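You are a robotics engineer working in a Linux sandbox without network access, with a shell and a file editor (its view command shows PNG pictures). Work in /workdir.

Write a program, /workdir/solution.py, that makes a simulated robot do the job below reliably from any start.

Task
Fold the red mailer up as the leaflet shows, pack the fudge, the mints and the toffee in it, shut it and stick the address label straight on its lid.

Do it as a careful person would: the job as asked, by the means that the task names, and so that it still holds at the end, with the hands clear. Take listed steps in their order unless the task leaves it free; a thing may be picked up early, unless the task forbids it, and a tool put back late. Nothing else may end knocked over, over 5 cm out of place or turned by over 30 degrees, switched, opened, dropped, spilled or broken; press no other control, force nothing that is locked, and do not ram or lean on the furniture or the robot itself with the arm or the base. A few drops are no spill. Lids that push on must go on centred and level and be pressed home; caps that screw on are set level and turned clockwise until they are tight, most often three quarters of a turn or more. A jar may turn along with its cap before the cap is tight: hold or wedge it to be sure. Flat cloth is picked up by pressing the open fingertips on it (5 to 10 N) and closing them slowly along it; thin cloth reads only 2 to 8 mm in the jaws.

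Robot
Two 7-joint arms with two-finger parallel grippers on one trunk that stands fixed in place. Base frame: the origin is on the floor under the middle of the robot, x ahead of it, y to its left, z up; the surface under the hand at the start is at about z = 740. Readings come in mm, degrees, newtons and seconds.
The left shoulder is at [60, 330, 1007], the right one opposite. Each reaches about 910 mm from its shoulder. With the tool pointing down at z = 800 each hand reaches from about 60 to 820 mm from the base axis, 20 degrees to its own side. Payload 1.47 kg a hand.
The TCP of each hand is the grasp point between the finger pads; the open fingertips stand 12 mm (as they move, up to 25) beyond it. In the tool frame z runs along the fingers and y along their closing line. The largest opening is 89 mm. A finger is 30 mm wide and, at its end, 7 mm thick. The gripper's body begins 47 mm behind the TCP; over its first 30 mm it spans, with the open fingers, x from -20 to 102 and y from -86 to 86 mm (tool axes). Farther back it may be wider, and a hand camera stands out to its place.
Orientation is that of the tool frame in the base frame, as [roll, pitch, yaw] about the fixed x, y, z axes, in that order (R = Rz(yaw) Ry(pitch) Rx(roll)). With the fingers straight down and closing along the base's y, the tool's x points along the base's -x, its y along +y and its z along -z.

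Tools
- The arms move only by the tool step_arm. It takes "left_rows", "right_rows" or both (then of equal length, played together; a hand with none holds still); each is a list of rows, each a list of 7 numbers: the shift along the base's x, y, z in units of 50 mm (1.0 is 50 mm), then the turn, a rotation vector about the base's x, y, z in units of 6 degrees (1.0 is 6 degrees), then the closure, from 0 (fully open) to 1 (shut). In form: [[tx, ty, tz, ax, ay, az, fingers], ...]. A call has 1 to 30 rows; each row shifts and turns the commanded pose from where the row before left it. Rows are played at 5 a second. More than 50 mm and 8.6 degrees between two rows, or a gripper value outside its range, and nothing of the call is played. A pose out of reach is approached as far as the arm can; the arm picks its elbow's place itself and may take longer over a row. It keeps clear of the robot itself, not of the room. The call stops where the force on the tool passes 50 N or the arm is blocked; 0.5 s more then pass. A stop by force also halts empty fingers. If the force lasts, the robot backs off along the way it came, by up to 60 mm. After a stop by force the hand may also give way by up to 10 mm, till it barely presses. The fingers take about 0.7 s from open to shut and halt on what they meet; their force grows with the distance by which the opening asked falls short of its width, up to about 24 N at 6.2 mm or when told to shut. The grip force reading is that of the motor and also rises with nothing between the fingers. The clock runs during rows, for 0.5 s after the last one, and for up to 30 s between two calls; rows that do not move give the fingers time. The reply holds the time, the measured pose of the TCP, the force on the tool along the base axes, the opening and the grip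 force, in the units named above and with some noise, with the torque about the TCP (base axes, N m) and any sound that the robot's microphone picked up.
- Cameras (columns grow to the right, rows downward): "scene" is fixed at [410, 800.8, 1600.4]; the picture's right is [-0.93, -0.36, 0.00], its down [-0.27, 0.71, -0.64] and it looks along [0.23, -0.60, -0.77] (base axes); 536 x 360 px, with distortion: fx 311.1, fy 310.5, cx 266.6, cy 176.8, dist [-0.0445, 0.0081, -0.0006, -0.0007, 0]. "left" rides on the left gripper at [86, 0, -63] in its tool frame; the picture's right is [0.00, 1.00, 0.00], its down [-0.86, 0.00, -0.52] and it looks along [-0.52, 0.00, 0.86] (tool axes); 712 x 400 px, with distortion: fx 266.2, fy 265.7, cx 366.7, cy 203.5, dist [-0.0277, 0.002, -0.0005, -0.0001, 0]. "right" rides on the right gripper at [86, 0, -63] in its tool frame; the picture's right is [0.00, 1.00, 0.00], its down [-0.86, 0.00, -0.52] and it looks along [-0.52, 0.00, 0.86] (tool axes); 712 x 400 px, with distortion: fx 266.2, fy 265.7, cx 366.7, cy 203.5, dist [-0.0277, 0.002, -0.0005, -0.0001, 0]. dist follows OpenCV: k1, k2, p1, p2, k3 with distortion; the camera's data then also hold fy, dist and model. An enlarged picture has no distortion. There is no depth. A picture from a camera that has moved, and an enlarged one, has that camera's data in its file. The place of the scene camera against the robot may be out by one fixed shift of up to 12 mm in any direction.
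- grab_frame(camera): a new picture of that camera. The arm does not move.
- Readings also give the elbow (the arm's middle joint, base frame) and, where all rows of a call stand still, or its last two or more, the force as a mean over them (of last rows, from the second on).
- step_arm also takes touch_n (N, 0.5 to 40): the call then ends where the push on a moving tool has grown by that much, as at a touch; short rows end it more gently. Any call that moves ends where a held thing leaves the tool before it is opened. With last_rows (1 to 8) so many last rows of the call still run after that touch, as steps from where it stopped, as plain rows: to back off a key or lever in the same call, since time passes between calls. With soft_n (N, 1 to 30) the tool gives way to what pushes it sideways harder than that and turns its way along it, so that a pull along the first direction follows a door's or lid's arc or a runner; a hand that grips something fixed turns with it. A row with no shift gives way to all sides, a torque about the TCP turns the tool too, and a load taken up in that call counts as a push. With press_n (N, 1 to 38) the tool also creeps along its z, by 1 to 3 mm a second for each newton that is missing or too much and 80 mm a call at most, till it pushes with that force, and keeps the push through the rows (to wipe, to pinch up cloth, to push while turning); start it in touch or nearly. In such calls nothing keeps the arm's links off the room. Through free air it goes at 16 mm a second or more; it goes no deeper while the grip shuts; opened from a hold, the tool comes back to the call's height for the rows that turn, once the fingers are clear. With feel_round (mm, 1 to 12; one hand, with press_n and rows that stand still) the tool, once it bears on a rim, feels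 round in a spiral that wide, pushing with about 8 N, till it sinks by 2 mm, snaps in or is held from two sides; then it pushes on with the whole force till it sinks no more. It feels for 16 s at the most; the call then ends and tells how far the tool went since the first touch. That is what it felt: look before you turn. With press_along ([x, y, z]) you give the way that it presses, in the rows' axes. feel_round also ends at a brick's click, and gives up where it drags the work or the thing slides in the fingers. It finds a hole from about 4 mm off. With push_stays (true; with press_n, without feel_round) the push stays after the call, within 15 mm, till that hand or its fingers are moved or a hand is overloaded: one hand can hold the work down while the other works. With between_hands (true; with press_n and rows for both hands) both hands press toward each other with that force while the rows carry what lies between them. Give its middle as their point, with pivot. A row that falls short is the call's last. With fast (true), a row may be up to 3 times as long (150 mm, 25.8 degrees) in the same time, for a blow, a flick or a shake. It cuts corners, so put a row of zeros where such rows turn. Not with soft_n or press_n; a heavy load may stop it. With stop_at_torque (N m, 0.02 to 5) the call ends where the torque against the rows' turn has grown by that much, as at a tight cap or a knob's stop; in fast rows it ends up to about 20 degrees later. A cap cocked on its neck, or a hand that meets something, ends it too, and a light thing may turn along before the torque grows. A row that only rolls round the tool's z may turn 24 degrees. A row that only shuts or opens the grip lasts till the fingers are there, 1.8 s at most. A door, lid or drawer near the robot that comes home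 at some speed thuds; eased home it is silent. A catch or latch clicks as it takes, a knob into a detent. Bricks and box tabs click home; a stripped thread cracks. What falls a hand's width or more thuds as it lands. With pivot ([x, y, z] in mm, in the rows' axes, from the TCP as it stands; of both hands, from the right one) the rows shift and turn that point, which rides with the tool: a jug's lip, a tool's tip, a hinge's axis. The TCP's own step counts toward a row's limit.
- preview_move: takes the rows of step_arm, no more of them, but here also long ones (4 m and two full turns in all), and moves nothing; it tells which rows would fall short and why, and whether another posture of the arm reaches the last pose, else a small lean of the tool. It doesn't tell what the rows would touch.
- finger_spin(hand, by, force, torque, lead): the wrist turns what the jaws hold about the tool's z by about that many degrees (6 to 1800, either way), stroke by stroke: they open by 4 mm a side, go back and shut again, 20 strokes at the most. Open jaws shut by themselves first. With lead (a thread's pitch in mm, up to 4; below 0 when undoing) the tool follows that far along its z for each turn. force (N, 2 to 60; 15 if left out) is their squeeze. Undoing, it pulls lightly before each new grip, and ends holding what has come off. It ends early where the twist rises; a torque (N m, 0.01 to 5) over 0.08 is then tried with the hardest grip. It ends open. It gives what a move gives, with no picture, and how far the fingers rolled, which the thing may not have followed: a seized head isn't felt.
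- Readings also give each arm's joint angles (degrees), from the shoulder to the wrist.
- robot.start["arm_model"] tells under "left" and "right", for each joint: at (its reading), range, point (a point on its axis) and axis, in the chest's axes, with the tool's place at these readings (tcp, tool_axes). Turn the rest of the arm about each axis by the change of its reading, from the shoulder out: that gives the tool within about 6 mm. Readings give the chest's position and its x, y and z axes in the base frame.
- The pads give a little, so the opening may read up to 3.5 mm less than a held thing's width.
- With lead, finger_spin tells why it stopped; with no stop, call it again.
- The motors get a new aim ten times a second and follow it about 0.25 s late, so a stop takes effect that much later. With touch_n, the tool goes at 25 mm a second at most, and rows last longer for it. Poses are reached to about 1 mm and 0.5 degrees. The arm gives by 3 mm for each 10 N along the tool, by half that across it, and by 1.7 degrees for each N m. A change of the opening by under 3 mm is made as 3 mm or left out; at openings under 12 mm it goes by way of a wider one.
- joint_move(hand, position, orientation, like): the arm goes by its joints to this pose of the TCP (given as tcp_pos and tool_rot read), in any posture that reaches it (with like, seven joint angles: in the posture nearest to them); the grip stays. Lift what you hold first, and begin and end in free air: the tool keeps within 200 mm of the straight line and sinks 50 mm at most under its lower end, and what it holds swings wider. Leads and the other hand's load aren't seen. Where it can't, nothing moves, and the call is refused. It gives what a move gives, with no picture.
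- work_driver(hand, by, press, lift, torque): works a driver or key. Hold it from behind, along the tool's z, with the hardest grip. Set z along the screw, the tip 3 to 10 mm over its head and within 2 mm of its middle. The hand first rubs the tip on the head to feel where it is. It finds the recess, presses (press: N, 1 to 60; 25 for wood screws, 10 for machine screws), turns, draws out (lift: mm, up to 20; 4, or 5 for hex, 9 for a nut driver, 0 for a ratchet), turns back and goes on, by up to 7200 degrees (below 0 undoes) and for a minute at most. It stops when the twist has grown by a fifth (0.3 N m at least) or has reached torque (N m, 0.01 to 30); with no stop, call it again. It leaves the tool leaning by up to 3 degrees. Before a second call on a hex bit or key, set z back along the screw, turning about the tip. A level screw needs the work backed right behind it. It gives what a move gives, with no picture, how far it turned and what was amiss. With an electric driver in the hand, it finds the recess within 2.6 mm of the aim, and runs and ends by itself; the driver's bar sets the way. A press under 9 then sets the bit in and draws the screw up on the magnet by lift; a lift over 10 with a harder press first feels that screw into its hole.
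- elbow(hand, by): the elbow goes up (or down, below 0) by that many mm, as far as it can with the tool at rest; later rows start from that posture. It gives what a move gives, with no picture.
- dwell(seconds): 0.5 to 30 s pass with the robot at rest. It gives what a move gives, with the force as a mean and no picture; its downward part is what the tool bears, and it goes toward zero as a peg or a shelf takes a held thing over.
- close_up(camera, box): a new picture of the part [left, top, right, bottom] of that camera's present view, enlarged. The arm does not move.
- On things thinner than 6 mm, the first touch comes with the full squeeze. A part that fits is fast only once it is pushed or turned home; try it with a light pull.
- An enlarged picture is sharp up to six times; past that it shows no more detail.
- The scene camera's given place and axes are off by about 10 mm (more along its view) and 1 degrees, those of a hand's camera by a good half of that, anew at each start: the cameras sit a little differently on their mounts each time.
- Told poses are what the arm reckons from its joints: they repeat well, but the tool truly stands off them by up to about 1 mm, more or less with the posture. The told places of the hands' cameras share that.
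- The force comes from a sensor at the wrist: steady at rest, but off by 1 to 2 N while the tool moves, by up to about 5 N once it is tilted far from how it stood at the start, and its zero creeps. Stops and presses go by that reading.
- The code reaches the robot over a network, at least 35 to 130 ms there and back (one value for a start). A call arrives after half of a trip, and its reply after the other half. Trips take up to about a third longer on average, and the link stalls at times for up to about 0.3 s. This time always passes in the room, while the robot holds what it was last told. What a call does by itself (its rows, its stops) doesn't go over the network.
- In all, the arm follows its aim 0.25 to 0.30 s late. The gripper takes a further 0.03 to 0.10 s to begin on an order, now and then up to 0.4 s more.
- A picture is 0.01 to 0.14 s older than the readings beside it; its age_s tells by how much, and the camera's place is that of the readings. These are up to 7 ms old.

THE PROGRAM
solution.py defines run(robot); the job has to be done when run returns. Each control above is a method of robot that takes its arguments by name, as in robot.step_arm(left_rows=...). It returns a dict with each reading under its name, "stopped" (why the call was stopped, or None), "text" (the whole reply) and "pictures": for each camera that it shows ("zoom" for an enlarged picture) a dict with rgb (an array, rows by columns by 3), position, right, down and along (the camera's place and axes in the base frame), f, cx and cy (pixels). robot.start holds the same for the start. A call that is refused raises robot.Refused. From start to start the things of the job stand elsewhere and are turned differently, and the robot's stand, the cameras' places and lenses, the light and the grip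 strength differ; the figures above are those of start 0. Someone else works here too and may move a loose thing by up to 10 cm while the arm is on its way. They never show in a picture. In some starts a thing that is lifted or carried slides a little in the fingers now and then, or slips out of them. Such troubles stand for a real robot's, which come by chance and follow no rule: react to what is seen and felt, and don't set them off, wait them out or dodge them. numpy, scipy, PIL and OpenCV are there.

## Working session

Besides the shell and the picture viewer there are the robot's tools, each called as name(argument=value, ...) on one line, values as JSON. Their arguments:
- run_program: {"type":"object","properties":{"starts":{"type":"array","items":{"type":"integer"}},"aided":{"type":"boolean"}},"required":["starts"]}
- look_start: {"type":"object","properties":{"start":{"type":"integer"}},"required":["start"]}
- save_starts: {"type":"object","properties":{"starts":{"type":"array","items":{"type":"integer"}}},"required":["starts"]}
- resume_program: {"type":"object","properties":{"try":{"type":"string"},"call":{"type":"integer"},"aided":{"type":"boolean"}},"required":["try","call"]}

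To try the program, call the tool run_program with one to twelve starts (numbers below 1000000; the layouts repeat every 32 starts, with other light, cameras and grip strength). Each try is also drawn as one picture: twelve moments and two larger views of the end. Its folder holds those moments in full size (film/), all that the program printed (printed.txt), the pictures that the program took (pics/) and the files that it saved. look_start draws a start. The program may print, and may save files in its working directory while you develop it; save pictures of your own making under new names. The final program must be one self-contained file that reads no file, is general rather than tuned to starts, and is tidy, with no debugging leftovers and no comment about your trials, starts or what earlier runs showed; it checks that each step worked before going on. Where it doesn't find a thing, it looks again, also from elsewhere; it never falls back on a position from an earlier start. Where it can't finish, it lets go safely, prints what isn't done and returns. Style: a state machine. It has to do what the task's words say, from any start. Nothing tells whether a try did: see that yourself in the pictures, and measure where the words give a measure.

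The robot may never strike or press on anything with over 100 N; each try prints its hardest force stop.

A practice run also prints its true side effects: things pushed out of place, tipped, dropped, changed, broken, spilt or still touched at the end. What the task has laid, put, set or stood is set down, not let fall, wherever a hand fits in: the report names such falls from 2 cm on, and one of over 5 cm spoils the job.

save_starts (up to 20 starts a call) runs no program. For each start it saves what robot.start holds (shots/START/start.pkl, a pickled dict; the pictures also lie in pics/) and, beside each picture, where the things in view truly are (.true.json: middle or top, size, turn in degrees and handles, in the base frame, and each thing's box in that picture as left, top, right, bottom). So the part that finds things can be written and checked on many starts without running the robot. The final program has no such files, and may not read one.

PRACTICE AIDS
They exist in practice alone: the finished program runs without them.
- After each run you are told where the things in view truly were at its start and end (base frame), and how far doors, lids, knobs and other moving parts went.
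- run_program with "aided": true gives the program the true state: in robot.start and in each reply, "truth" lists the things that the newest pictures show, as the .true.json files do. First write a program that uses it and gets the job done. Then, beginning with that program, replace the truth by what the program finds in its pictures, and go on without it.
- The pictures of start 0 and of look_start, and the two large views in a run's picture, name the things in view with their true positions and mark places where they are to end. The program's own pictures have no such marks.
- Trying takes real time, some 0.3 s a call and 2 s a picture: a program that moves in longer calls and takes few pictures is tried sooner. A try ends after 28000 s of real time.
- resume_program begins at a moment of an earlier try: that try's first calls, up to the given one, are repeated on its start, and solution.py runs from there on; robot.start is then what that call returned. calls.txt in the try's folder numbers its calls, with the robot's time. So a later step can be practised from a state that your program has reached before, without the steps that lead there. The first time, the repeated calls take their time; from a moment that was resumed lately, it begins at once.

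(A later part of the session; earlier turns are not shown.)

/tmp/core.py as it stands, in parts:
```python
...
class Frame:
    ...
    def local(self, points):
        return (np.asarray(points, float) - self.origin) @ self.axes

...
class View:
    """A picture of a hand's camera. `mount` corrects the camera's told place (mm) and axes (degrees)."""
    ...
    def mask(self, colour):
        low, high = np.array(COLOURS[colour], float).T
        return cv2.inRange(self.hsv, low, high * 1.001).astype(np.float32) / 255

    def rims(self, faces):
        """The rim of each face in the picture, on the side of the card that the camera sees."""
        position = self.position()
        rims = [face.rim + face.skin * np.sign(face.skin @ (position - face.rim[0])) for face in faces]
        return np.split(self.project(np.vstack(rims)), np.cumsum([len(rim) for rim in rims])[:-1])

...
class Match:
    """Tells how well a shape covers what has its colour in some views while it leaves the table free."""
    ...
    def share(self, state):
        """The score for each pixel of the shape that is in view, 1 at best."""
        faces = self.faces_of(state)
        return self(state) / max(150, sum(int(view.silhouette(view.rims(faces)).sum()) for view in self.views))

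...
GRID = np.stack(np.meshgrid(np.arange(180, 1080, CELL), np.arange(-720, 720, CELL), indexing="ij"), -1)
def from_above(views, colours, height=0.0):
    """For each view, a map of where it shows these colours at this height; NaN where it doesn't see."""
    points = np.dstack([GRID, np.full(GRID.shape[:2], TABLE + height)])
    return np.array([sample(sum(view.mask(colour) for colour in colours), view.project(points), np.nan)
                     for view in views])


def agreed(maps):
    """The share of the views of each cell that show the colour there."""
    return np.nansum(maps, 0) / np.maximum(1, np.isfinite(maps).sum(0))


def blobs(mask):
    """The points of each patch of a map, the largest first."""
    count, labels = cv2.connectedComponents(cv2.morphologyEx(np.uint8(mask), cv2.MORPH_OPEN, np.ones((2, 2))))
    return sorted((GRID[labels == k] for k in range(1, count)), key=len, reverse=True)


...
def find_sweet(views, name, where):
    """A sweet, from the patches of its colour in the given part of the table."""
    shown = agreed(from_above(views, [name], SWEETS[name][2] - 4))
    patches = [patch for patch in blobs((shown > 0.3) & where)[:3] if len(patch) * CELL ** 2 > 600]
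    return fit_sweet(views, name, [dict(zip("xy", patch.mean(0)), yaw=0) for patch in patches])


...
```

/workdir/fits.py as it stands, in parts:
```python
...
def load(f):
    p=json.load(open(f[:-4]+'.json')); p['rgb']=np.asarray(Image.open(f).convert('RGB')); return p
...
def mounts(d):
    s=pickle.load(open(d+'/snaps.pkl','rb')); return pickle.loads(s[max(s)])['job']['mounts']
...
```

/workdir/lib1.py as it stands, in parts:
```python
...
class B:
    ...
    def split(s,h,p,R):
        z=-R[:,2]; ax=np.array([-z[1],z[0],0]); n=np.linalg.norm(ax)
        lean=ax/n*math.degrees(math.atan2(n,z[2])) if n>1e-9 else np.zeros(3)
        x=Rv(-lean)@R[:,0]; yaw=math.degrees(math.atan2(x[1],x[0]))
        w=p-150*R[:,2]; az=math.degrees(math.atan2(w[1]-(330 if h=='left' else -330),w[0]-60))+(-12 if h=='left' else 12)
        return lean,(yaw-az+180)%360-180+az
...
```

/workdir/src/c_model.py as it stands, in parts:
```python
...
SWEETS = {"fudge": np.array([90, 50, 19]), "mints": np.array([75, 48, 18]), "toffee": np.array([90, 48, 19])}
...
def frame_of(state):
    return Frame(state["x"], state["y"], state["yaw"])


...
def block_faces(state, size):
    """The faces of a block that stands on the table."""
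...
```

```bash
cd /workdir && cat mont.py | head -30; ls runs/062_start28/pics | head -80 | grep png | tr '\n' ' '; ls runs/062_start28/pics | grep png | tail -45 | tr '\n' ' '; echo; ls runs/062_start14/pics | grep png | tail -20 | tr '\n' ' '; cat src/d_sight.py
```

```text
import sys,glob
from PIL import Image,ImageDraw
# usage: mont.py run pattern [cols] [scale] [first] [count]
run=glob.glob(f'runs/{int(sys.argv[1]):03d}_*')[0]; pat=sys.argv[2] if len(sys.argv)>2 else '*'
cols=int(sys.argv[3]) if len(sys.argv)>3 else 2; sc=float(sys.argv[4]) if len(sys.argv)>4 else 1
a=int(sys.argv[5]) if len(sys.argv)>5 else 0; n=int(sys.argv[6]) if len(sys.argv)>6 else 99
fs=[f for f in sorted(glob.glob(f'{run}/pics/{pat}.png')) if '/000_' not in f] if not pat.startswith('/') else sorted(glob.glob(run+pat))
fs=fs[a:][:n]
ims=[Image.open(f).convert('RGB') for f in fs]
w=int(max(i.width for i in ims)*sc);h=int(max(i.height for i in ims)*sc)
W=Image.new('RGB',(w*cols,h*((len(ims)+cols-1)//cols)))
for k,(f,i) in enumerate(zip(fs,ims)):
    i=i.resize((int(i.width*sc),int(i.height*sc)),Image.LANCZOS); ImageDraw.Draw(i).text((3,3),f.split('/')[-1],fill=(255,255,0)); W.paste(i,((k%cols)*w,(k//cols)*h))
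W.save('pics/m.png'); print(len(fs),W.size)
000_left.png 000_right.png 000_scene.png 002_left.png 003_right.png 006_left.png 007_right.png 009_left.png 010_right.png 013_left.png 014_right.png 024_left.png 025_right.png 035_left.png 036_right.png 046_left.png 047_right.png 066_left.png 067_right.png 092_left.png 093_right.png 118_left.png 119_right.png 145_left.png 146_right.png 172_left.png 173_right.png 225_left.png 229_left.png 230_right.png 261_right.png 266_left.png 267_right.png 271_left.png 282_left.png 287_left.png 288_right.png 292_left.png 301_left.png 303_left.png 025_right.png 035_left.png 036_right.png 046_left.png 047_right.png 066_left.png 067_right.png 092_left.png 093_right.png 118_left.png 119_right.png 145_left.png 146_right.png 172_left.png 173_right.png 225_left.png 229_left.png 230_right.png 261_right.png 266_left.png 267_right.png 271_left.png 282_left.png 287_left.png 288_right.png 292_left.png 301_left.png 303_left.png 308_left.png 309_right.png 311_left.png 312_right.png 317_left.png 325_left.png 329_left.png 337_left.png 338_right.png 340_left.png 341_right.png 345_left.png 350_left.png 351_right.png 355_right.png 365_left.png 366_right.png 
352_left.png 353_right.png 357_left.png 367_left.png 372_left.png 373_right.png 389_left.png 390_right.png 406_left.png 407_right.png 428_left.png 429_right.png 439_left.png 440_right.png 452_left.png 453_right.png 464_left.png 465_right.png 477_left.png 478_right.png # ------------------------------------------------------------------ sight

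# Ranges of hue, saturation and value.
COLOURS = {
    "red": ((-15, 13), (0.38, 1), (0.15, 1)),
    "fudge": ((14, 33), (0.3, 1), (0.15, 0.97)),
    "toffee": ((35, 58), (0.5, 1), (0.35, 1)),
    "mints": ((152, 200), (0.22, 1), (0.2, 1)),
    "table": ((66, 140), (0.11, 0.55), (0.1, 1)),
    "white": ((-90, 270), (0, 0.17), (0.45, 1)),
    "dark": ((-90, 270), (0, 0.4), (0, 0.33)),
    "sunlit": ((57, 140), (0.05, 0.55), (0.9, 1)),
}
REDNESS, WHITENESS = (1, -1, 0), (0, 0, 1)


class View:
    """A picture of a hand's camera. `mount` corrects the camera's told place (mm) and axes (degrees)."""

    def __init__(self, picture, mount):
        self.picture, self.mount = picture, mount
        self.rgb = np.asarray(picture["rgb"], np.float32)
        self.hsv = cv2.cvtColor(cv2.GaussianBlur(self.rgb, (3, 3), 0.6) / 255, cv2.COLOR_RGB2HSV)
        self.hsv[..., 0] = (self.hsv[..., 0] + 90) % 360 - 90
        self.told = np.array([picture[axis] for axis in ("right", "down", "along")], float).T

    def position(self):
        return np.asarray(self.picture["position"], float) + self.told @ self.mount[:3]

    def project(self, points):
        picture = self.picture
        rays = (points - self.position()) @ (self.told @ turn(*self.mount[3:]))
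        x, y = np.clip(np.moveaxis(rays[..., :2] / np.maximum(rays[..., 2:], 1), -1, 0), -2.2, 2.2)
        k1, k2, p1, p2, k3 = picture.get("dist", np.zeros(5))
        r2 = x * x + y * y
        scale = 1 + r2 * (k1 + r2 * (k2 + r2 * k3))
        return np.stack([picture["cx"] + picture["f"] * (x * scale + 2 * p1 * x * y + p2 * (r2 + 2 * x * x)),
                         picture["cy"] + picture.get("fy", picture["f"])
                         * (y * scale + p1 * (r2 + 2 * y * y) + 2 * p2 * x * y)], -1)

    def mask(self, colour):
        low, high = np.array(COLOURS[colour], float).T
        return cv2.inRange(self.hsv, low, high * 1.001).astype(np.float32) / 255

    def rims(self, faces):
        """The rim of each face in the picture, on the side of the card that the camera sees."""
        position = self.position()
        rims = [face.rim + face.skin * np.sign(face.skin @ (position - face.rim[0])) for face in faces]
        return np.split(self.project(np.vstack(rims)), np.cumsum([len(rim) for rim in rims])[:-1])

    def silhouette(self, rims):
        image = np.zeros(self.rgb.shape[:2], np.uint8)
        for rim in rims:
            cv2.fillPoly(image, [np.int32(rim * 16)], 1, shift=4)
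        return image

    def edges(self, faces, colour, tint, reach):
        """Points of the shape's silhouette, their outward normals and the picture's edge next to each."""
        rims = self.rims(faces)
        inside, pixels = self.silhouette(rims).astype(np.float32), np.vstack(rims)
        tangents = np.vstack([np.roll(rim, -1, 0) - np.roll(rim, 1, 0) for rim in rims])
        normals = tangents[:, ::-1] * [1, -1] / np.maximum(np.linalg.norm(tangents, axis=1), 1e-6)[:, None]
        sides = sample(inside, pixels[:, None] + normals[:, None] * np.array([-3, -1.5, 1.5, 3])[:, None], np.nan)
        outward = sides @ [1, 1, -1, -1]
        chosen = np.flatnonzero(np.abs(outward) > 1.6)
        if not len(chosen):
            return chosen, normals[:0], pixels[:0], np.zeros(0, bool)
        pixels, normals = pixels[chosen], normals[chosen] * np.sign(outward[chosen])[:, None]
        steps = np.arange(-reach - 2, reach + 2.1, 0.5)
        lines = pixels[:, None] + normals[:, None] * steps[:, None]
        level = sample(self.rgb @ np.float32(tint), lines, np.nan)
        within = sample(self.mask(colour), lines)
        drop = np.nan_to_num(level[:, 2:-6] + level[:, 3:-5] - level[:, 5:-3] - level[:, 6:-2])
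        steps = steps[4:-4]
        best = (drop * (within[:, :-8] - within[:, 8:] > 0.5) / (1 + (steps / reach) ** 2)).argmax(1)
        near = np.maximum(drop, 0) ** 2 * (np.abs(steps - steps[best, None]) < 1.1)
        found = (drop[np.arange(len(best)), best] > 25) & (best > 0) & (best < len(steps) - 1)
        return chosen, normals, pixels + normals * (near @ steps / (near.sum(1) + 1e-9))[:, None], found


def sample(image, pixels, beyond=0.0):
    return cv2.remap(image, pixels.astype(np.float32), None, cv2.INTER_LINEAR, borderValue=beyond)


def fit_edges(views, faces_of, state, spreads, colour="red", tint=REDNESS, reaches=(10, 6, 4, 3, 3)):
    """Adjust the named values of a state, each known to about its spread, till the shape's silhouette lies on
    the edges in the views. Also tells how much of the silhouette was met, and how well each value is known."""
    names, spread = list(spreads), np.array(list(spreads.values()), float)
    start = np.array([state[name] for name in names], float)
    values = start.copy()

    def misses(trial):
        faces = faces_of({**state, **dict(zip(names, trial))})
        return np.concatenate([((np.vstack(view.rims(faces))[chosen] - edge) * normals).sum(1)[found]
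                               for view, (chosen, normals, edge, found) in zip(views, edges)])

    for reach in reaches:
        edges = [view.edges(faces_of({**state, **dict(zip(names, values))}), colour, tint, reach) for view in views]
        miss = misses(values)
        slopes = np.array([misses(values + 0.05 * unit) - miss for unit in np.eye(len(names))]).T / 0.05
        change = np.zeros(len(names))
        for _ in range(5):
            weighted = slopes.T / (1 + ((miss + slopes @ change) / (0.25 * reach)) ** 2)
            normal = weighted @ slopes + np.diag(4 / spread ** 2)
            change = -np.linalg.solve(normal, weighted @ miss + 4 * (values - start) / spread ** 2)
        values += change
    met = np.sum(np.abs(misses(values)) < 1.5) / max(30, sum(len(edge[0]) for edge in edges))
    doubt = dict(zip(names, 2 * np.sqrt(np.diag(np.linalg.inv(normal)))))
    return {**state, **dict(zip(names, values))}, met, doubt


class Match:
    """Tells how well a shape covers what has its colour in some views while it leaves the table free."""

    def __init__(self, views, faces_of, colour, against=("table",), otherwise=0.15):
        self.views, self.faces_of = views, faces_of
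        self.weights = [(1 + otherwise) * view.mask(colour) - otherwise
                        - (1 - otherwise) * sum(view.mask(other) for other in against) for view in views]

    def __call__(self, state):
        faces = self.faces_of(state)
        return sum(cv2.sumElems(cv2.multiply(weight, view.silhouette(view.rims(faces)), dtype=cv2.CV_32F))[0]
                   for view, weight in zip(self.views, self.weights))

    def share(self, state):
        """The score for each pixel of the shape that is in view, 1 at best."""
        faces = self.faces_of(state)
        return self(state) / max(150, sum(int(view.silhouette(view.rims(faces)).sum()) for view in self.views))

    def climb(self, state, steps, halvings=3, gain=0):
        """Step the named values up and down, ever more finely, as long as the score grows by the gain."""
        best = self(state)
        for scale in 0.5 ** np.arange(halvings + 1):
            for _ in range(12):
                before = best
                for name, step in steps.items():
                    for trial in ({**state, name: state[name] + sign * step * scale} for sign in (1, -1)):
                        score = self(trial)
                        if score > best + gain * scale:
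                            state, best = trial, score
                            break
                if best == before:
                    break
        return state


CELL = 4.0
GRID = np.stack(np.meshgrid(np.arange(180, 1080, CELL), np.arange(-720, 720, CELL), indexing="ij"), -1)


def from_above(views, colours, height=0.0):
    """For each view, a map of where it shows these colours at this height; NaN where it doesn't see."""
    points = np.dstack([GRID, np.full(GRID.shape[:2], TABLE + height)])
    return np.array([sample(sum(view.mask(colour) for colour in colours), view.project(points), np.nan)
                     for view in views])


def agreed(maps):
    """The share of the views of each cell that show the colour there."""
    return np.nansum(maps, 0) / np.maximum(1, np.isfinite(maps).sum(0))


def blobs(mask):
    """The points of each patch of a map, the largest first."""
    count, labels = cv2.connectedComponents(cv2.morphologyEx(np.uint8(mask), cv2.MORPH_OPEN, np.ones((2, 2))))
    return sorted((GRID[labels == k] for k in range(1, count)), key=len, reverse=True)


def find_blank(views):
    """The flat mailer, from the largest red patch on the table."""
    patches = blobs(agreed(from_above(views, ["red"], CARD)) > 0.45)
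    if not patches or len(patches[0]) * CELL ** 2 < 50000:
        return None
    match, flat = Match(views, mailer_faces, "red"), dict.fromkeys(CREASES, 0.0)

    def turned(yaw):
        x, y, _ = Frame(*patches[0].mean(0), yaw).world([0, -62, 0])
        return {**flat, "x": x, "y": y, "yaw": yaw}

    return match.climb(max(map(turned, range(-180, 180, 10)), key=match), {"x": 12, "y": 12, "yaw": 4}, 2)


def fit_mailer(views, state, choices):
    """The mailer near where it was, and how much of its outline the views bear out.

    Each of the choices lists the settings that some creases may have by now.
    """
    match = Match(views, mailer_faces, "red", otherwise=0.7)
    for step in (16, 4):
        for settings in choices:
            likely = sorted(({**state, **setting} for setting in settings), key=match)[-3:]
            state = max((match.climb(trial, dict.fromkeys(settings[0], 8), 1, 60) for trial in likely), key=match)
        state = match.climb(state, {"x": step, "y": step, "yaw": step / 2.5}, 2)
    changed = [crease for settings in choices for crease in settings[0]]
    spreads = {"x": 8, "y": 8, "yaw": 4, **{crease: 6 if crease in changed else 3 for crease in CREASES}}
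    return fit_edges(views, mailer_faces, state, spreads)[:2]


def calibrate(views, mounts, blank):
    """Find how the cameras truly sit on the hands, from views of the flat mailer from several sides."""
    names = [(hand, k) for hand in HANDS for k in range(6)]

    def faces_of(state):
        for hand, k in names:
            mounts[hand][k] = state[hand, k]
        return mailer_faces(state)

    state = {**blank, **{(hand, k): mounts[hand][k] for hand, k in names}}
    spreads = {"x": 20, "y": 20, "yaw": 5, **{(hand, k): 8 if k < 3 else 1 for hand, k in names}}
    state, met, _ = fit_edges(views, faces_of, state, spreads, reaches=(16, 12, 8, 5, 3, 3, 2))
    faces_of(state)
    return {name: state[name] for name in blank}, met


def find_table_edge(views):
    """The table's near edge as x = a + b y, from views that look back over it."""
    top = agreed(from_above(views, ["table", "sunlit", "red"])).clip(0, 1)
    columns = np.abs(GRID[0, :, 1]) < 330
    rise = np.maximum(0, top[3:] + top[2:-1] - top[1:-2] - top[:-3])[:100, columns]
    xs, ys = GRID[1:101, 0, 0] + CELL / 2, GRID[0, columns, 1]
    lines = np.stack(np.meshgrid(np.arange(xs[0], xs[-1]), np.arange(-0.15, 0.15, 0.004)), -1).reshape(-1, 2)
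    rows = (lines[:, :1] + lines[:, 1:] * ys - xs[0]) / CELL
    cells = np.dstack([np.broadcast_to(np.arange(len(ys)), rows.shape), rows])
    scores = sample(rise.astype(np.float32), cells).mean(1)
    return lines[scores.argmax()] if scores.max() > 0.4 else None


def on_table(edge):
    depth = GRID[..., 0] - edge[0] - edge[1] * GRID[..., 1]
    return (depth > 5) & (depth < 640) & (np.abs(GRID[..., 1]) < 600)


def fit_sweet(views, name, guesses):
    """The best of the guesses at a sweet's place, refined; None if no sweet is to be seen there."""
    match = Match(views, lambda state: block_faces(state, SWEETS[name]), name)
    if not guesses:
        return None
    state = max(({**guess, "yaw": guess["yaw"] + yaw} for guess in guesses for yaw in range(0, 180, 20)), key=match)
    state = match.climb(state, {"x": 6, "y": 6, "yaw": 8})
    return state if match.share(state) > 0.2 else None


def find_sweet(views, name, where):
    """A sweet, from the patches of its colour in the given part of the table."""
    shown = agreed(from_above(views, [name], SWEETS[name][2] - 4))
    patches = [patch for patch in blobs((shown > 0.3) & where)[:3] if len(patch) * CELL ** 2 > 600]
    return fit_sweet(views, name, [dict(zip("xy", patch.mean(0)), yaw=0) for patch in patches])


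def fit_label(views, guess):
    """The label near the guess, with its v pointing away from the robot; None if it isn't there."""
    match = Match(views, label_faces, "white", against=("table", "dark", "red"))
    match.weights = [cv2.morphologyEx(weight, cv2.MORPH_CLOSE, np.ones((5, 5))) for weight in match.weights]
    state = max(({**guess, "yaw": guess["yaw"] + yaw} for yaw in range(0, 180, 20)), key=match)
    state = match.climb(state, {"x": 8, "y": 8, "yaw": 8}, 2)
    state, met, _ = fit_edges(views, label_faces, state, {"x": 8, "y": 8, "yaw": 8, "z": 2}, "white", WHITENESS,
                              (5, 3, 3))
    state["yaw"] = wrap(state["yaw"] + 90, 180) - 90
    return state if met > 0.35 and match.share(state) > 0.5 else None


def find_label(views, where):
    """The label, which lies on a dark stand."""
    white = agreed(from_above(views, ["white"], LABEL_HEIGHT))
    dark = agreed(from_above(views, ["dark"], 20)) * where
    score = (cv2.blur(white, (15, 15)) - cv2.blur(white, (41, 41))) * np.minimum(0.15, cv2.blur(dark, (31, 31)))
    x, y = GRID.reshape(-1, 2)[(score * where).argmax()]
    return fit_label(views, {"x": x, "y": y, "z": LABEL_HEIGHT, "yaw": -90})


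def find_easel(views, blank, where):
    """The corners of the largest patch, other than the mailer, in which hardly a view shows the table."""
    free = np.uint8(agreed(from_above(views, ["table", "sunlit", "mints", "toffee"])) > 0.3)
    for face in mailer_faces(blank):
        cv2.fillPoly(free, [np.int32((face.rim[:, 1::-1] - GRID[0, 0, ::-1]) / CELL + 0.5)], 1)
    patches = blobs(cv2.morphologyEx(np.uint8(where & (free == 0)), cv2.MORPH_OPEN, np.ones((9, 9))))
    if not patches or len(patches[0]) * CELL ** 2 < 20000:
        return None
    return cv2.convexHull(np.float32(patches[0]))[:, 0]
```

```bash
cd /workdir && cat > m.py <<'EOF'
import sys,glob
from PIL import Image,ImageDraw
# m.py RUNprefix cols scale names...
run=glob.glob(f'runs/{sys.argv[1]}*')[0]; cols=int(sys.argv[2]); sc=float(sys.argv[3])
fs=[sorted(glob.glob(f'{run}/pics/{n}*.png') or glob.glob(f'{run}/{n}*'))[0] for n in sys.argv[4:]]
ims=[Image.open(f).convert('RGB') for f in fs]
w=int(max(i.width for i in ims)*sc);h=int(max(i.height for i in ims)*sc)
W=Image.new('RGB',(w*cols,h*((len(ims)+cols-1)//cols)))
for k,(f,i) in enumerate(zip(fs,ims)):
    i=i.resize((int(i.width*sc),int(i.height*sc)),Image.LANCZOS); ImageDraw.Draw(i).text((3,3),f.split('/')[-1],fill=(255,255,0)); W.paste(i,((k%cols)*w,(k//cols)*h))
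W.save('pics/m.png'); print(len(fs),W.size)
EOF
grep grab runs/062_start28/log.txt | awk '{print $1, $NF}' | tr '\n' ' ' ; ls runs/062_start28/pics | grep png | tr '\n' ' '
```

```text
2 left 3 right 5 left 6 right 8 left 9 right 11 left 12 right 20 left 21 right 29 left 30 right 38 left 39 right 52 left 53 right 71 left 72 right 92 left 93 right 115 left 116 right 138 left 139 right 186 left 190 left 191 right 220 right 224 left 225 right 229 left 239 left 244 left 245 right 249 left 257 left 259 left 264 left 265 right 267 left 268 right 272 left 280 left 284 left 291 left 292 right 294 left 295 right 299 left 303 left 304 right 308 right 318 left 319 right 000_left.png 000_right.png 000_scene.png 002_left.png 003_right.png 006_left.png 007_right.png 009_left.png 010_right.png 013_left.png 014_right.png 024_left.png 025_right.png 035_left.png 036_right.png 046_left.png 047_right.png 066_left.png 067_right.png 092_left.png 093_right.png 118_left.png 119_right.png 145_left.png 146_right.png 172_left.png 173_right.png 225_left.png 229_left.png 230_right.png 261_right.png 266_left.png 267_right.png 271_left.png 282_left.png 287_left.png 288_right.png 292_left.png 301_left.png 303_left.png 308_left.png 309_right.png 311_left.png 312_right.png 317_left.png 325_left.png 329_left.png 337_left.png 338_right.png 340_left.png 341_right.png 345_left.png 350_left.png 351_right.png 355_right.png 365_left.png 366_right.png 
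```

```bash
cd /workdir && python3 m.py 062_start28 2 1 271 282 287 288 355 
```

```text
5 (1424, 1200)
```

View /workdir/pics/m.png

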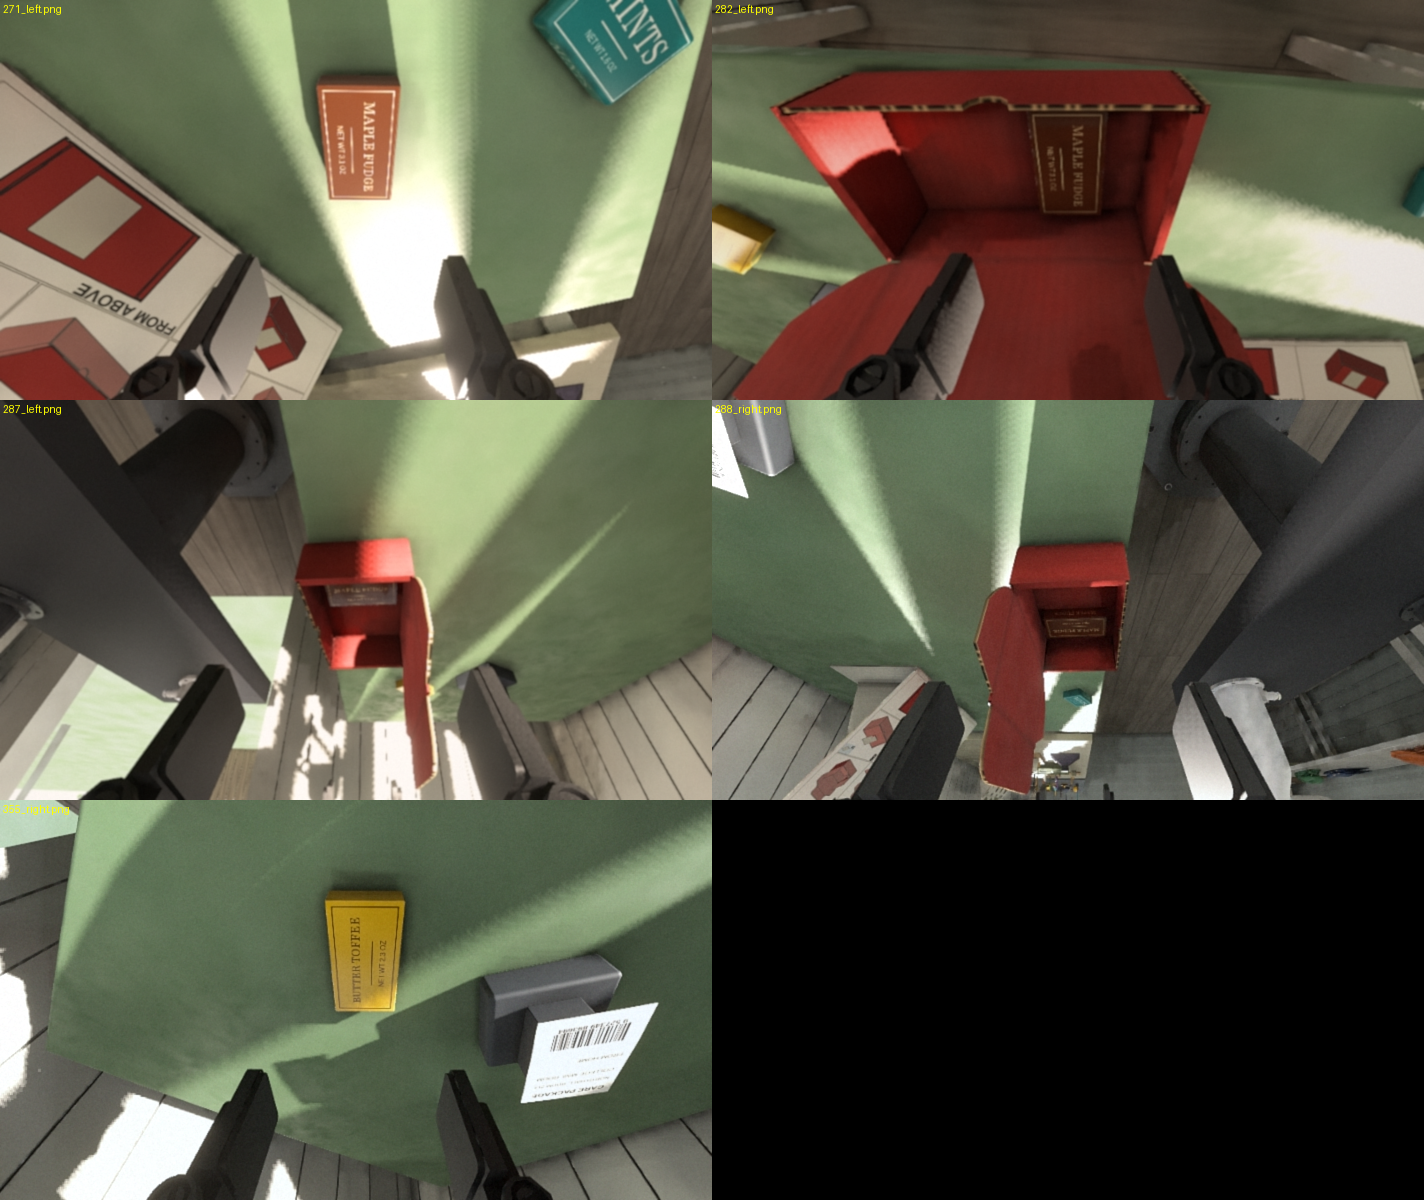

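```bash
cd /workdir && cat fits.py | head -50; cat dev.py; python3 - <<'EOF'
import cv2,numpy as np
from PIL import Image
for f,(x0,y0,x1,y1) in (('282_left',(335,125,385,205)),('282_left',(220,130,300,200)),('271_left',(330,95,390,190))):
    im=np.asarray(Image.open(f'runs/062_start28/pics/{f}.png').convert('RGB'),np.float32)
    h=cv2.cvtColor(cv2.GaussianBlur(im,(3,3),.6)/255,cv2.COLOR_RGB2HSV)[y0:y1,x0:x1].reshape(-1,3); h[:,0]=(h[:,0]+90)%360-90
    print(f,np.percentile(h,[5,25,50,75,95],axis=0).round(2).T)
EOF
```

```text
"""fits.py RUNglob [first] : refit saved mailer fits against truth"""
import sys,glob,pickle,json,dev,time
from PIL import Image
exec(dev.core())
exec(''.join(l for l in open('tail_dev.py').read().split('class Proxy')[0]))
def load(f):
    p=json.load(open(f[:-4]+'.json')); p['rgb']=np.asarray(Image.open(f).convert('RGB')); return p
def grabs(d):
    ns=[int(l.split()[0]) for l in open(d+'/log.txt') if ' grab_ ' in l or ' close ' in l]
    fs=[f for f in sorted(glob.glob(d+'/pics/*.png'),key=lambda f:int(f.split('/')[-1].split('_')[0])) if '/000_' not in f]
    if len(fs)!=len(ns): print('!! pics',len(fs),'grabs',len(ns))
    return dict(zip(ns,fs))
def mounts(d):
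    s=pickle.load(open(d+'/snaps.pkl','rb')); return pickle.loads(s[max(s)])['job']['mounts']
def cases(pat):
    for d in sorted(glob.glob('runs/'+pat)):
        G,M=grabs(d),mounts(d)
        for n,k,state,choices,out,T in pickle.load(open(d+'/fits.pkl','rb')):
            ns=sorted(x for x in G if x<=n)[-k:]
            if ns[-1]!=n: continue
            yield d,n,[View(load(G[x]),M['left' if 'left' in G[x] else 'right']) for x in ns],state,choices,out,T
def tr(T): return {c:T['red mailer '+TN[c]]['now'] for c in CREASES if 'red mailer '+TN[c] in T}
def show(b,T,lim=7):
    t=T.get('red mailer'); o=f"err({b['x']-t['centre'][0]:.0f},{b['y']-t['centre'][1]:.0f},{wrap(b['yaw']-t['yaw']):.0f})" if t else ''
    return o+''.join(f" {_short(c)}={b[c]:.0f}/{v:.0f}" for c,v in tr(T).items() if abs(b[c]-v)>lim)
def overlay(views,b,sc=1):
    ims=[]
    for v in views:
        im=cv2.resize(np.uint8(v.rgb),None,fx=sc,fy=sc,interpolation=cv2.INTER_CUBIC)
        for r in v.rims(mailer_faces(b)): cv2.polylines(im,[np.int32(((r+.5)*sc-.5)*16)],True,(255,255,0),1,cv2.LINE_AA,4)
        ims.append(im)
    return np.hstack(ims)
"""development helpers: assemble sources"""
import glob,sys
def core(*parts): return ''.join(open(f).read() for f in sorted(glob.glob('/workdir/src/*.py')) if not parts or f.split('/')[-1][0] in parts)
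282_left [[16.4  17.19 18.08 21.66 25.45]
 [ 0.54  0.69  0.82  0.85  0.87]
 [ 0.19  0.21  0.21  0.26  0.35]]
282_left [[4.6  5.12 5.48 5.86 6.42]
 [0.74 0.76 0.77 0.78 0.8 ]
 [0.25 0.29 0.33 0.36 0.39]]
271_left [[18.71 19.   19.27 20.36 24.68]
 [ 0.37  0.51  0.6   0.65  0.68]
 [ 0.67  0.68  0.69  0.74  0.89]]
```

```bash
cd /workdir && cat > /tmp/t1.py <<'EOF'
import sys; sys.argv=['x']
exec(open('fits.py').read())
d=glob.glob('runs/062_start28')[0]; M=mounts(d)
v=View(load(d+'/pics/282_left.png'),M['left'])
box=pickle.loads(pickle.load(open(d+'/snaps.pkl','rb'))[225])['job']['box']
where=np.hypot(GRID[...,0]-box['x'],GRID[...,1]-box['y'])<110
shown = agreed(from_above([v], ['fudge'], SWEETS['fudge'][2] - 4))
ps=blobs((shown > 0.3) & where)
print([(len(p)*16,p.mean(0)) for p in ps])
s=find_sweet([v],'fudge',where); print(s, box['x'],box['y'],box['yaw'], frame_of(box).local(frame_of(s).origin) if s else None)
m=Match([v], lambda state: block_faces(state, SWEETS['fudge']), 'fudge')
if s: print(m.share(s))
im=np.uint8(v.rgb).copy()
if s:
  for r in v.rims(block_faces(s,SWEETS['fudge'])): cv2.polylines(im,[np.int32(r)],True,(255,255,0))
Image.fromarray(np.vstack([im,np.uint8(np.dstack([v.mask('fudge')]*3)*255)])).save('pics/m.png')
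EOF
PYTHONPATH=.:$PYTHONPATH python3 /tmp/t1.py; cat src/c_model.py | cut -c1-200
```

```text
[(4800, array([449. ,  43.5])), (1344, array([362.5,  48.1])), (64, array([370., -66.]))]
{'x': np.float64(352.7738095238095), 'y': np.float64(63.0952380952381), 'yaw': np.float64(104.0)} 442.6728199825536 2.0944605603065054 -86.83678807348876 [-65.9 -86.4   0. ]
0.6671051638349563
# ------------------------------------------------------------------ shapes of the things

CARD = 2.7
SWEETS = {"fudge": np.array([90, 50, 19]), "mints": np.array([75, 48, 18]), "toffee": np.array([90, 48, 19])}
LABEL, LABEL_HEIGHT, STAND = (64, 92), 70.0, np.array([92, 104, 72])

Face = namedtuple("Face", "rim skin")


def outline(corners, mirrored=True):
    """Points a few mm apart round a polygon; of a mirrored one only a half is given."""
    corners = np.array(corners + ([(-a, b) for a, b in corners[::-1]] if mirrored else []), float)
    return np.vstack([np.linspace(a, b, max(1, int(np.linalg.norm(b - a) / 6)), endpoint=False)
                      for a, b in zip(corners, np.roll(corners, -1, 0))])


# Each panel's outline is given along its crease and away from it.
OUTLINES = {
    "base": outline([(103.2, -59), (103.2, 59)]),
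    "front": outline([(99.8, 0), (99.8, 57.8), (11.5, 57.8), (8, 51), (3, 47.8)]),
    "back": outline([(99.8, 0), (99.8, 58.3)]),
    "lid": outline([(91.5, 0), (91.5, 114.3)]),
    "flap": outline([(87, 0), (87, 33), (83, 43), (75, 49.5), (66, 51.5)]),
    "ear": outline([(3, 0), (56, 0), (53.5, 31), (40, 54.7), (3, 54.7)], False),
    "wing": outline([(1.5, 0), (8, 16), (17, 26.5), (27.5, 35.3), (52, 48.7), (91, 48.7), (108, 0)], False),
    "outer": outline([(60, 0), (60, 58)]),
    "top": outline([(56.5, 0), (56.5, 6.8)]),
    "inner": outline([(55.8, 0), (53, 56.3)]),
}
CREASES = ["front", "back", "lid", "flap"] + [f"{hand} {part}" for hand in HANDS for part in (
    "front ear", "back ear", "wing", "outer", "top", "inner")]
LATCHED = (90.0, 86.0, 94.0)


def side_wall(hand, outer, top, inner):
    return {f"{hand} outer": outer, f"{hand} top": top, f"{hand} inner": inner}


def frame_of(state):
    return Frame(state["x"], state["y"], state["yaw"])


def mailer_faces(state):
    """The mailer's panels, for its place and the angles of its creases."""
    frame, faces = frame_of(state), []
    length, depth, up = frame.axes.T

    def panel(crease, kind, origin, along, away, normal):
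        c, s = cosd(state.get(crease, 0)), sind(state.get(crease, 0))
        away, normal = c * away + s * normal, c * normal - s * away
        faces.append(Face(origin + OUTLINES[kind] @ [along, away], normal * CARD / 2))
        return origin, away, normal

    middle = frame.origin + up * CARD / 2
    panel("base", "base", middle, length, depth, up)
    front = panel("front", "front", middle - 59 * depth, length, -depth, up)
    back = panel("back", "back", middle + 59 * depth, length, depth, up)
    lid = panel("lid", "lid", back[0] + 58.3 * back[1], length, *back[1:])
    panel("flap", "flap", lid[0] + 114.3 * lid[1], length, *lid[1:])
    for hand in HANDS:
        out = SIDE[hand] * length
        for part, kind, (origin, away, normal), half in (
                ("front ear", "ear", front, 99.8), ("back ear", "ear", back, 99.8), ("wing", "wing", lid, 91.5)):
            panel(f"{hand} {part}", kind, origin + half * out, away, out, normal)
        link = middle, out, up
        for kind, width in (("outer", 103.2), ("top", 58), ("inner", 6.8)):
            link = panel(f"{hand} {kind}", kind, link[0] + width * link[1], depth, *link[1:])
    return faces


def block_faces(state, size):
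    """The faces of a block that stands on the table."""
    frame = frame_of(state)
    low = np.array([(-1, -1, 0), (1, -1, 0), (1, 1, 0), (-1, 1, 0)]) * size / 2
    high = low + [0, 0, size[2]]
    sides = [[low[k - 1], low[k], high[k], high[k - 1]] for k in range(4)]
    return [Face(frame.world(rim), np.zeros(3)) for rim in [high] + sides]


def label_faces(state):
    rim = outline([(LABEL[0] / 2, -LABEL[1] / 2), (LABEL[0] / 2, LABEL[1] / 2)])
    return [Face(frame_of(state).world(np.c_[rim, np.full(len(rim), state["z"])]), np.zeros(3))]
```

View /workdir/pics/m.png

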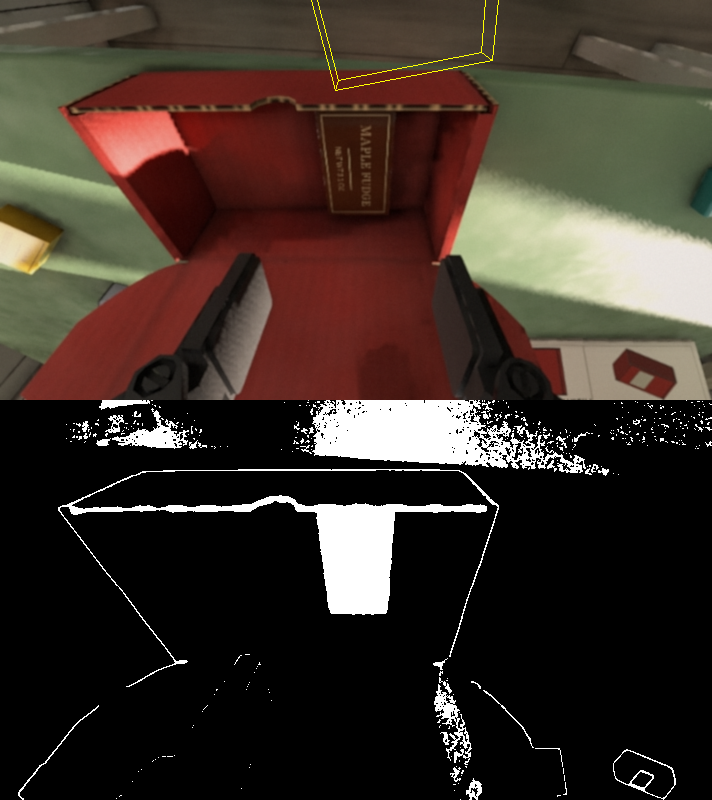

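```bash
cd /workdir && sed -n 296,326p runs/062_start14/log.txt | cut -c1-200; python3 m.py 062_start14 2 1 367 372 406 407 428 429 
```

```text
296 651s step_ pack:1608 start:1204 bring:317 |l [-265.   -7.  319.] F[ 0. -0. -0.] g88.8
297 658s joint pack:1608 start:1204 bring:319 repose:327 |l [-265.   -6.  320.] F[ 1.  0. -0.] g88.8
298 660s step_ pack:1608 start:1204 bring:322 |l [-0.  3. 90.] F[ 0.  0. -1.] g0.0
299 662s step_ pack:1608 start:1206 |l [-1.  4. 16.] F[ 0.  0. -0.] g0.0
300 664s step_ pack:1609 |l [ 1.  4. 15.] F[-2. -3. 13.] g64.0
301 666s step_ pack:1610 |l [ -0.   3. 100.] F[ 0.  0. -1.] g50.2
302 668s step_ pack:1611 watch:1141 look:1129 bring:317 |l [-265.   -6.  320.] F[ 0.  0. -0.] g50.2
303 674s joint pack:1611 watch:1141 look:1129 bring:319 repose:327 |l [-264.   -6.  320.] F[ 0.  0. -1.] g50.2
304 676s step_ pack:1611 watch:1141 look:1129 bring:322 |l [-190.    1.  210.] F[ 0.  1. -1.] g88.8 |r [190.  -0. 210.] F[-1.  1. -0.] g88.4
305 676s grab_ pack:1611 watch:1141 look:1130 view:1126 left
306 676s grab_ pack:1611 watch:1141 look:1130 view:1126 right
307 678s step_ pack:1612 hover:1165 bring:317 |l [-265.   -7.  320.] F[ 0.  0. -1.] g88.8
308 684s joint pack:1612 hover:1165 bring:319 repose:327 |l [-265.   -6.  320.] F[ 0.  1. -1.] g88.8
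309 686s step_ pack:1612 hover:1165 bring:322 |l [-191.  269.  120.] F[ 0.  0. -1.] g70.3
310 686s grab_ pack:1612 hover:1166 view:1126 left
311 688s step_ pack:1615 pick:1570 |l [-195.  270.   31.] F[ 0.  0. -1.] g70.3
312 690s step_ pack:1615 pick:1571 |l [-195.  270.    6.] F[ 1.  0. -0.] g70.3
313 691s step_ pack:1615 pick:1573 jaws:294 |l [-195.  270.    5.] F[ 0.  0. -1.] g47.9
314 692s step_ pack:1615 pick:1574 jaws:294 |l [-196.  270.    7.] F[ 0.  0. -1.] g47.9
315 698s step_ pack:1616 carry:1582 |l [ -0.   3. 102.] F[ 0.  0. -1.] g47.9
316 698s step_ pack:1616 carry:1587 |l [ 0.  3. 74.] F[ 1.  0. -1.] g47.9
317 702s step_ pack:1616 carry:1588 |l [1. 3. 7.] F[ 1.  0. -0.] g47.9 q[ 155 -60 -102 127 -82  65 -81]
318 703s step_ pack:1616 carry:1595 jaws:294 |l [-0.  3.  6.] F[0. 1. 0.] g54.1
319 705s step_ pack:1616 carry:1596 |l [ -1. -10. 120.] F[ 0.  0. -0.] g70.0
320 705s grab_ pack:1617 view:1126 left
321 708s step_ check:1329 watch:1141 look:1129 bring:317 |l [-266.   -6.  320.] F[ 0.  0. -1.] g70.0
322 714s joint check:1329 watch:1141 look:1129 bring:319 repose:327 |l [-265.   -6.  320.] F[ 1.  0. -1.] g70.0
323 716s step_ check:1329 watch:1141 look:1129 bring:322 |l [-190.    1.  210.] F[ 1.  1. -1.] g88.8 |r [190.  -0. 210.] F[-1.  1. -0.] g88.4
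324 716s grab_ check:1329 watch:1141 look:1130 view:1126 left
325 716s grab_ check:1329 watch:1141 look:1130 view:1126 right
326 719s step_ fold_wing:1630 grip:1239 start:1204 bring:322 |l [-35.  59. 255.] F[ 0.  0. -0.] g50.8
6 (1424, 1200)
```

View /workdir/pics/m.png

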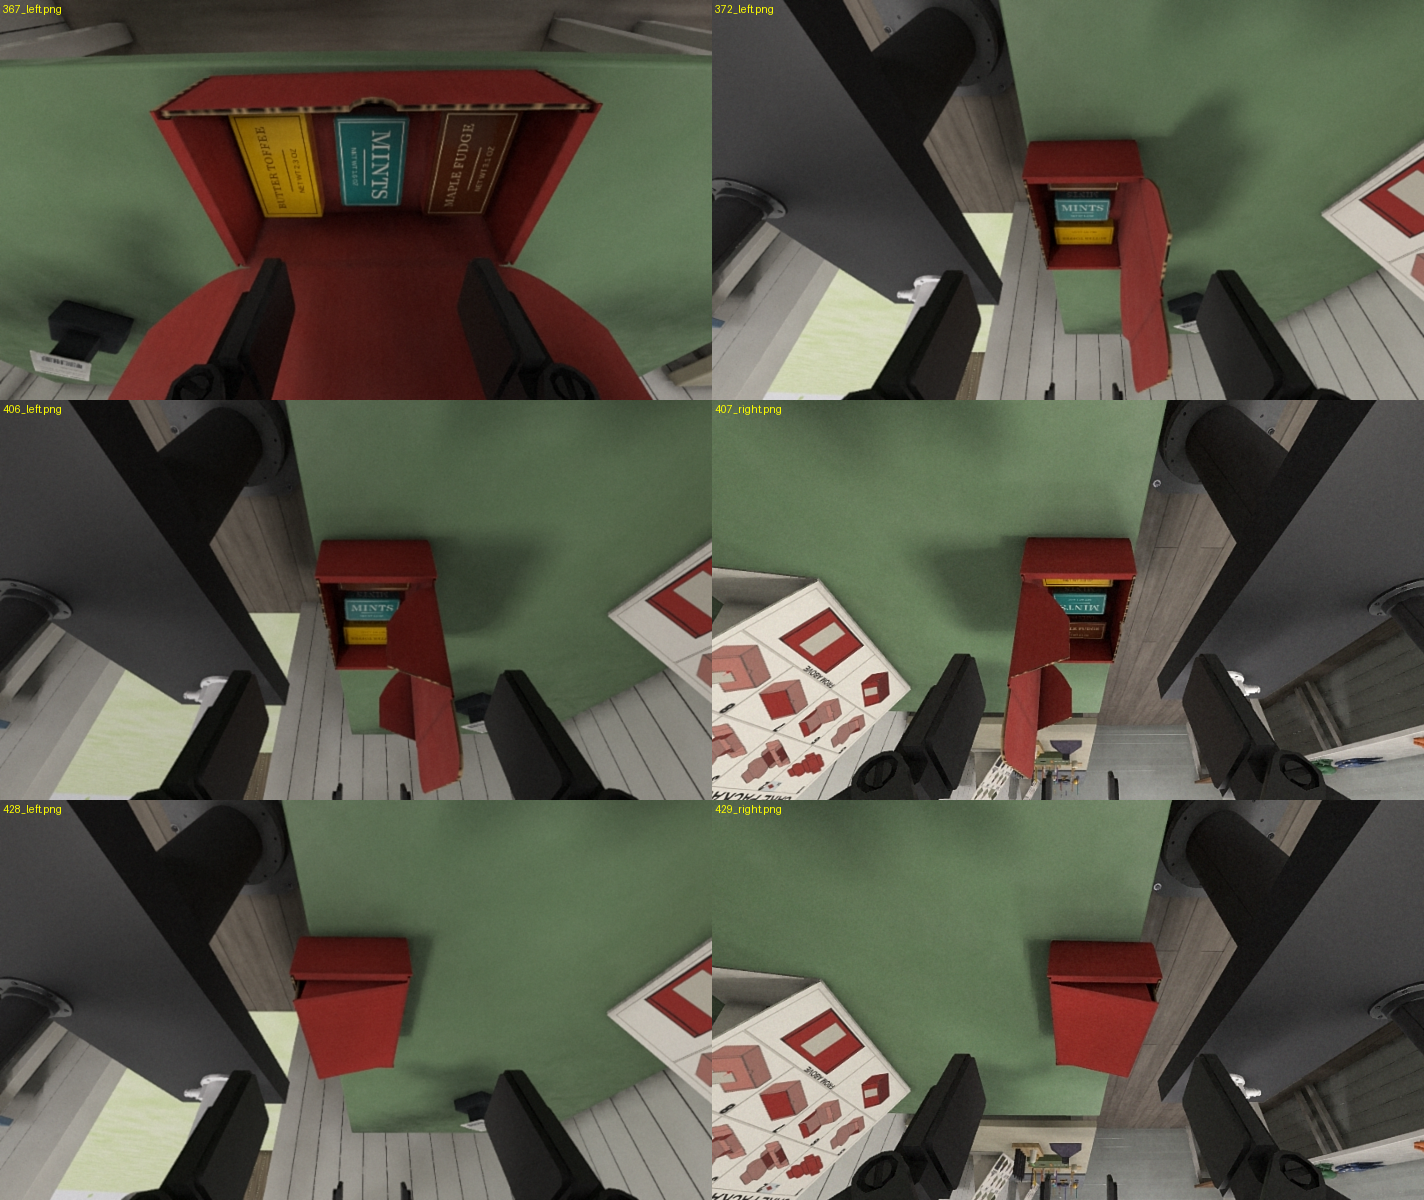

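```bash
cd /workdir && cat /tmp/x2.py | head -40; grep -h "pack:1609" runs/062_*/log.txt | cut -c1-120; python3 - <<'EOF'
import pickle,glob
for d in sorted(glob.glob('runs/062_*')):
    F=pickle.load(open(d+'/fits.pkl','rb'))
    import numpy as np
    for n,k,state,ch,out,T in F:
        if all(s in T for s in('fudge','mints','toffee','red mailer')) and out[0]['left wing']>60 and out[0]['lid']<30:
            b=T['red mailer']; a=np.radians(b['yaw']); R=np.array([[np.cos(a),np.sin(a)],[-np.sin(a),np.cos(a)]])
            print(d[-8:],n,[(s,(R@(np.array(T[s]['centre'][:2])-b['centre'][:2])).round(1).tolist(),round(T[s]['centre'][2],1),round((T[s]['yaw']-b['yaw'])%180,1)) for s in('fudge','mints','toffee')])
EOF
```

```text
def tell(job, tag, hand):
    P = job.robot; P.now.clear()
    for c in (hand, OTHER[hand]): r = P.grab_frame(camera=c)
    T = P.now; b = T.get("red mailer"); F = job.frame; h = job.hands
    g = lambda n: T.get("red mailer " + n, {}).get("now")
    print(tag, *[g(f"{hand} {x}") for x in ("outer wall", "wall top", "inner wall")], "back", g("back wall"), "box", b and F.local(b["centre"]).round()[:2],
          f"{F.local(h.measured(hand).tip).round()}F{(F.axes.T @ h.force(hand)).round()} g{h.gap(hand)}", h.heard)
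def fold_side(self):
    hand = LEFT; hands = self.hands
    self.hold_in_place(OTHER[hand]); self.roll_side(hand); hands.heard = ""
    tell(self, "rolled", hand)
    low = lambda u, z, gap: at(u, 0, z, tool(-90, 0, -10), gap)
    for p in (low(86, 22, 62), low(90, 15, 45), low(96, 11, 28), low(99.8, 10, 15), low(99.8, 10, 9.6), low(99.8, 10, 0), low(99.8, 10, 13)):
        self.follow(hand, [p], step=3, wait=3); tell(self, p.gap, hand)
    self.follow(hand, [astride_side(99.8, 33, 13)], step=5, wait=2); tell(self, "leant", hand)
    hands.jaws(hand, 9.8, wait=3); tell(self, "9.8", hand)
    hands.press(hand, 12, rows=8); tell(self, "pressed", hand)
    hands.move({hand: hands.by(hand, gap=15)}, wait=3, press_n=12, press_along=[0, 0, -1]); tell(self, "eased", hand)
    return None
Job.fold_side = fold_side
298 642s step_ pack:1609 |l [ 3.  4. 15.] F[-0. -2. 12.] g63.7
300 664s step_ pack:1609 |l [ 1.  4. 15.] F[-2. -3. 13.] g64.0
300 670s step_ pack:1609 |l [ 1.  4. 15.] F[-1. -3. 10.] g62.4
250 551s step_ pack:1609 |l [ 3.  4. 15.] F[-1. -2. 12.] g63.2
271 584s step_ pack:1609 |l [ 2.  4. 15.] F[-2. -2. 13.] g63.6
286 605s step_ pack:1609 |l [ 2.  4. 15.] F[-1. -1. 12.] g63.6
260 590s step_ pack:1609 |l [ 1.  5. 15.] F[-1. -1. 10.] g62.6
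2_start1 353 [('fudge', [-62.0, 2.1], 752.0, 89.0), ('mints', [-0.0, -2.0], 752.0, 90.0), ('toffee', [61.0, 0.9], 752.0, 91.0)]
_start14 357 [('fudge', [-66.0, 1.0], 752.0, 89.0), ('mints', [1.0, -2.0], 752.0, 89.0), ('toffee', [66.0, -0.0], 752.0, 90.0)]
_start15 356 [('fudge', [-62.9, 5.1], 752.0, 89.0), ('mints', [-1.9, 3.0], 752.0, 90.0), ('toffee', [63.1, 3.9], 752.0, 91.0)]
2_start2 307 [('fudge', [-61.9, 3.3], 752.0, 90.0), ('mints', [0.2, 3.0], 752.0, 90.0), ('toffee', [62.6, 6.6], 752.0, 92.0)]
_start26 327 [('fudge', [-61.0, 3.1], 752.0, 90.0), ('mints', [0.0, 1.0], 752.0, 91.0), ('toffee', [64.1, 5.9], 752.0, 92.0)]
_start30 343 [('fudge', [-59.0, 3.0], 752.0, 89.0), ('mints', [1.0, -1.0], 752.0, 90.0), ('toffee', [66.0, 0.8], 752.0, 90.0)]
2_start5 317 [('fudge', [-60.1, 0.1], 752.0, 90.0), ('mints', [0.0, 0.0], 752.0, 90.0), ('toffee', [63.3, 3.7], 752.0, 91.0)]
```

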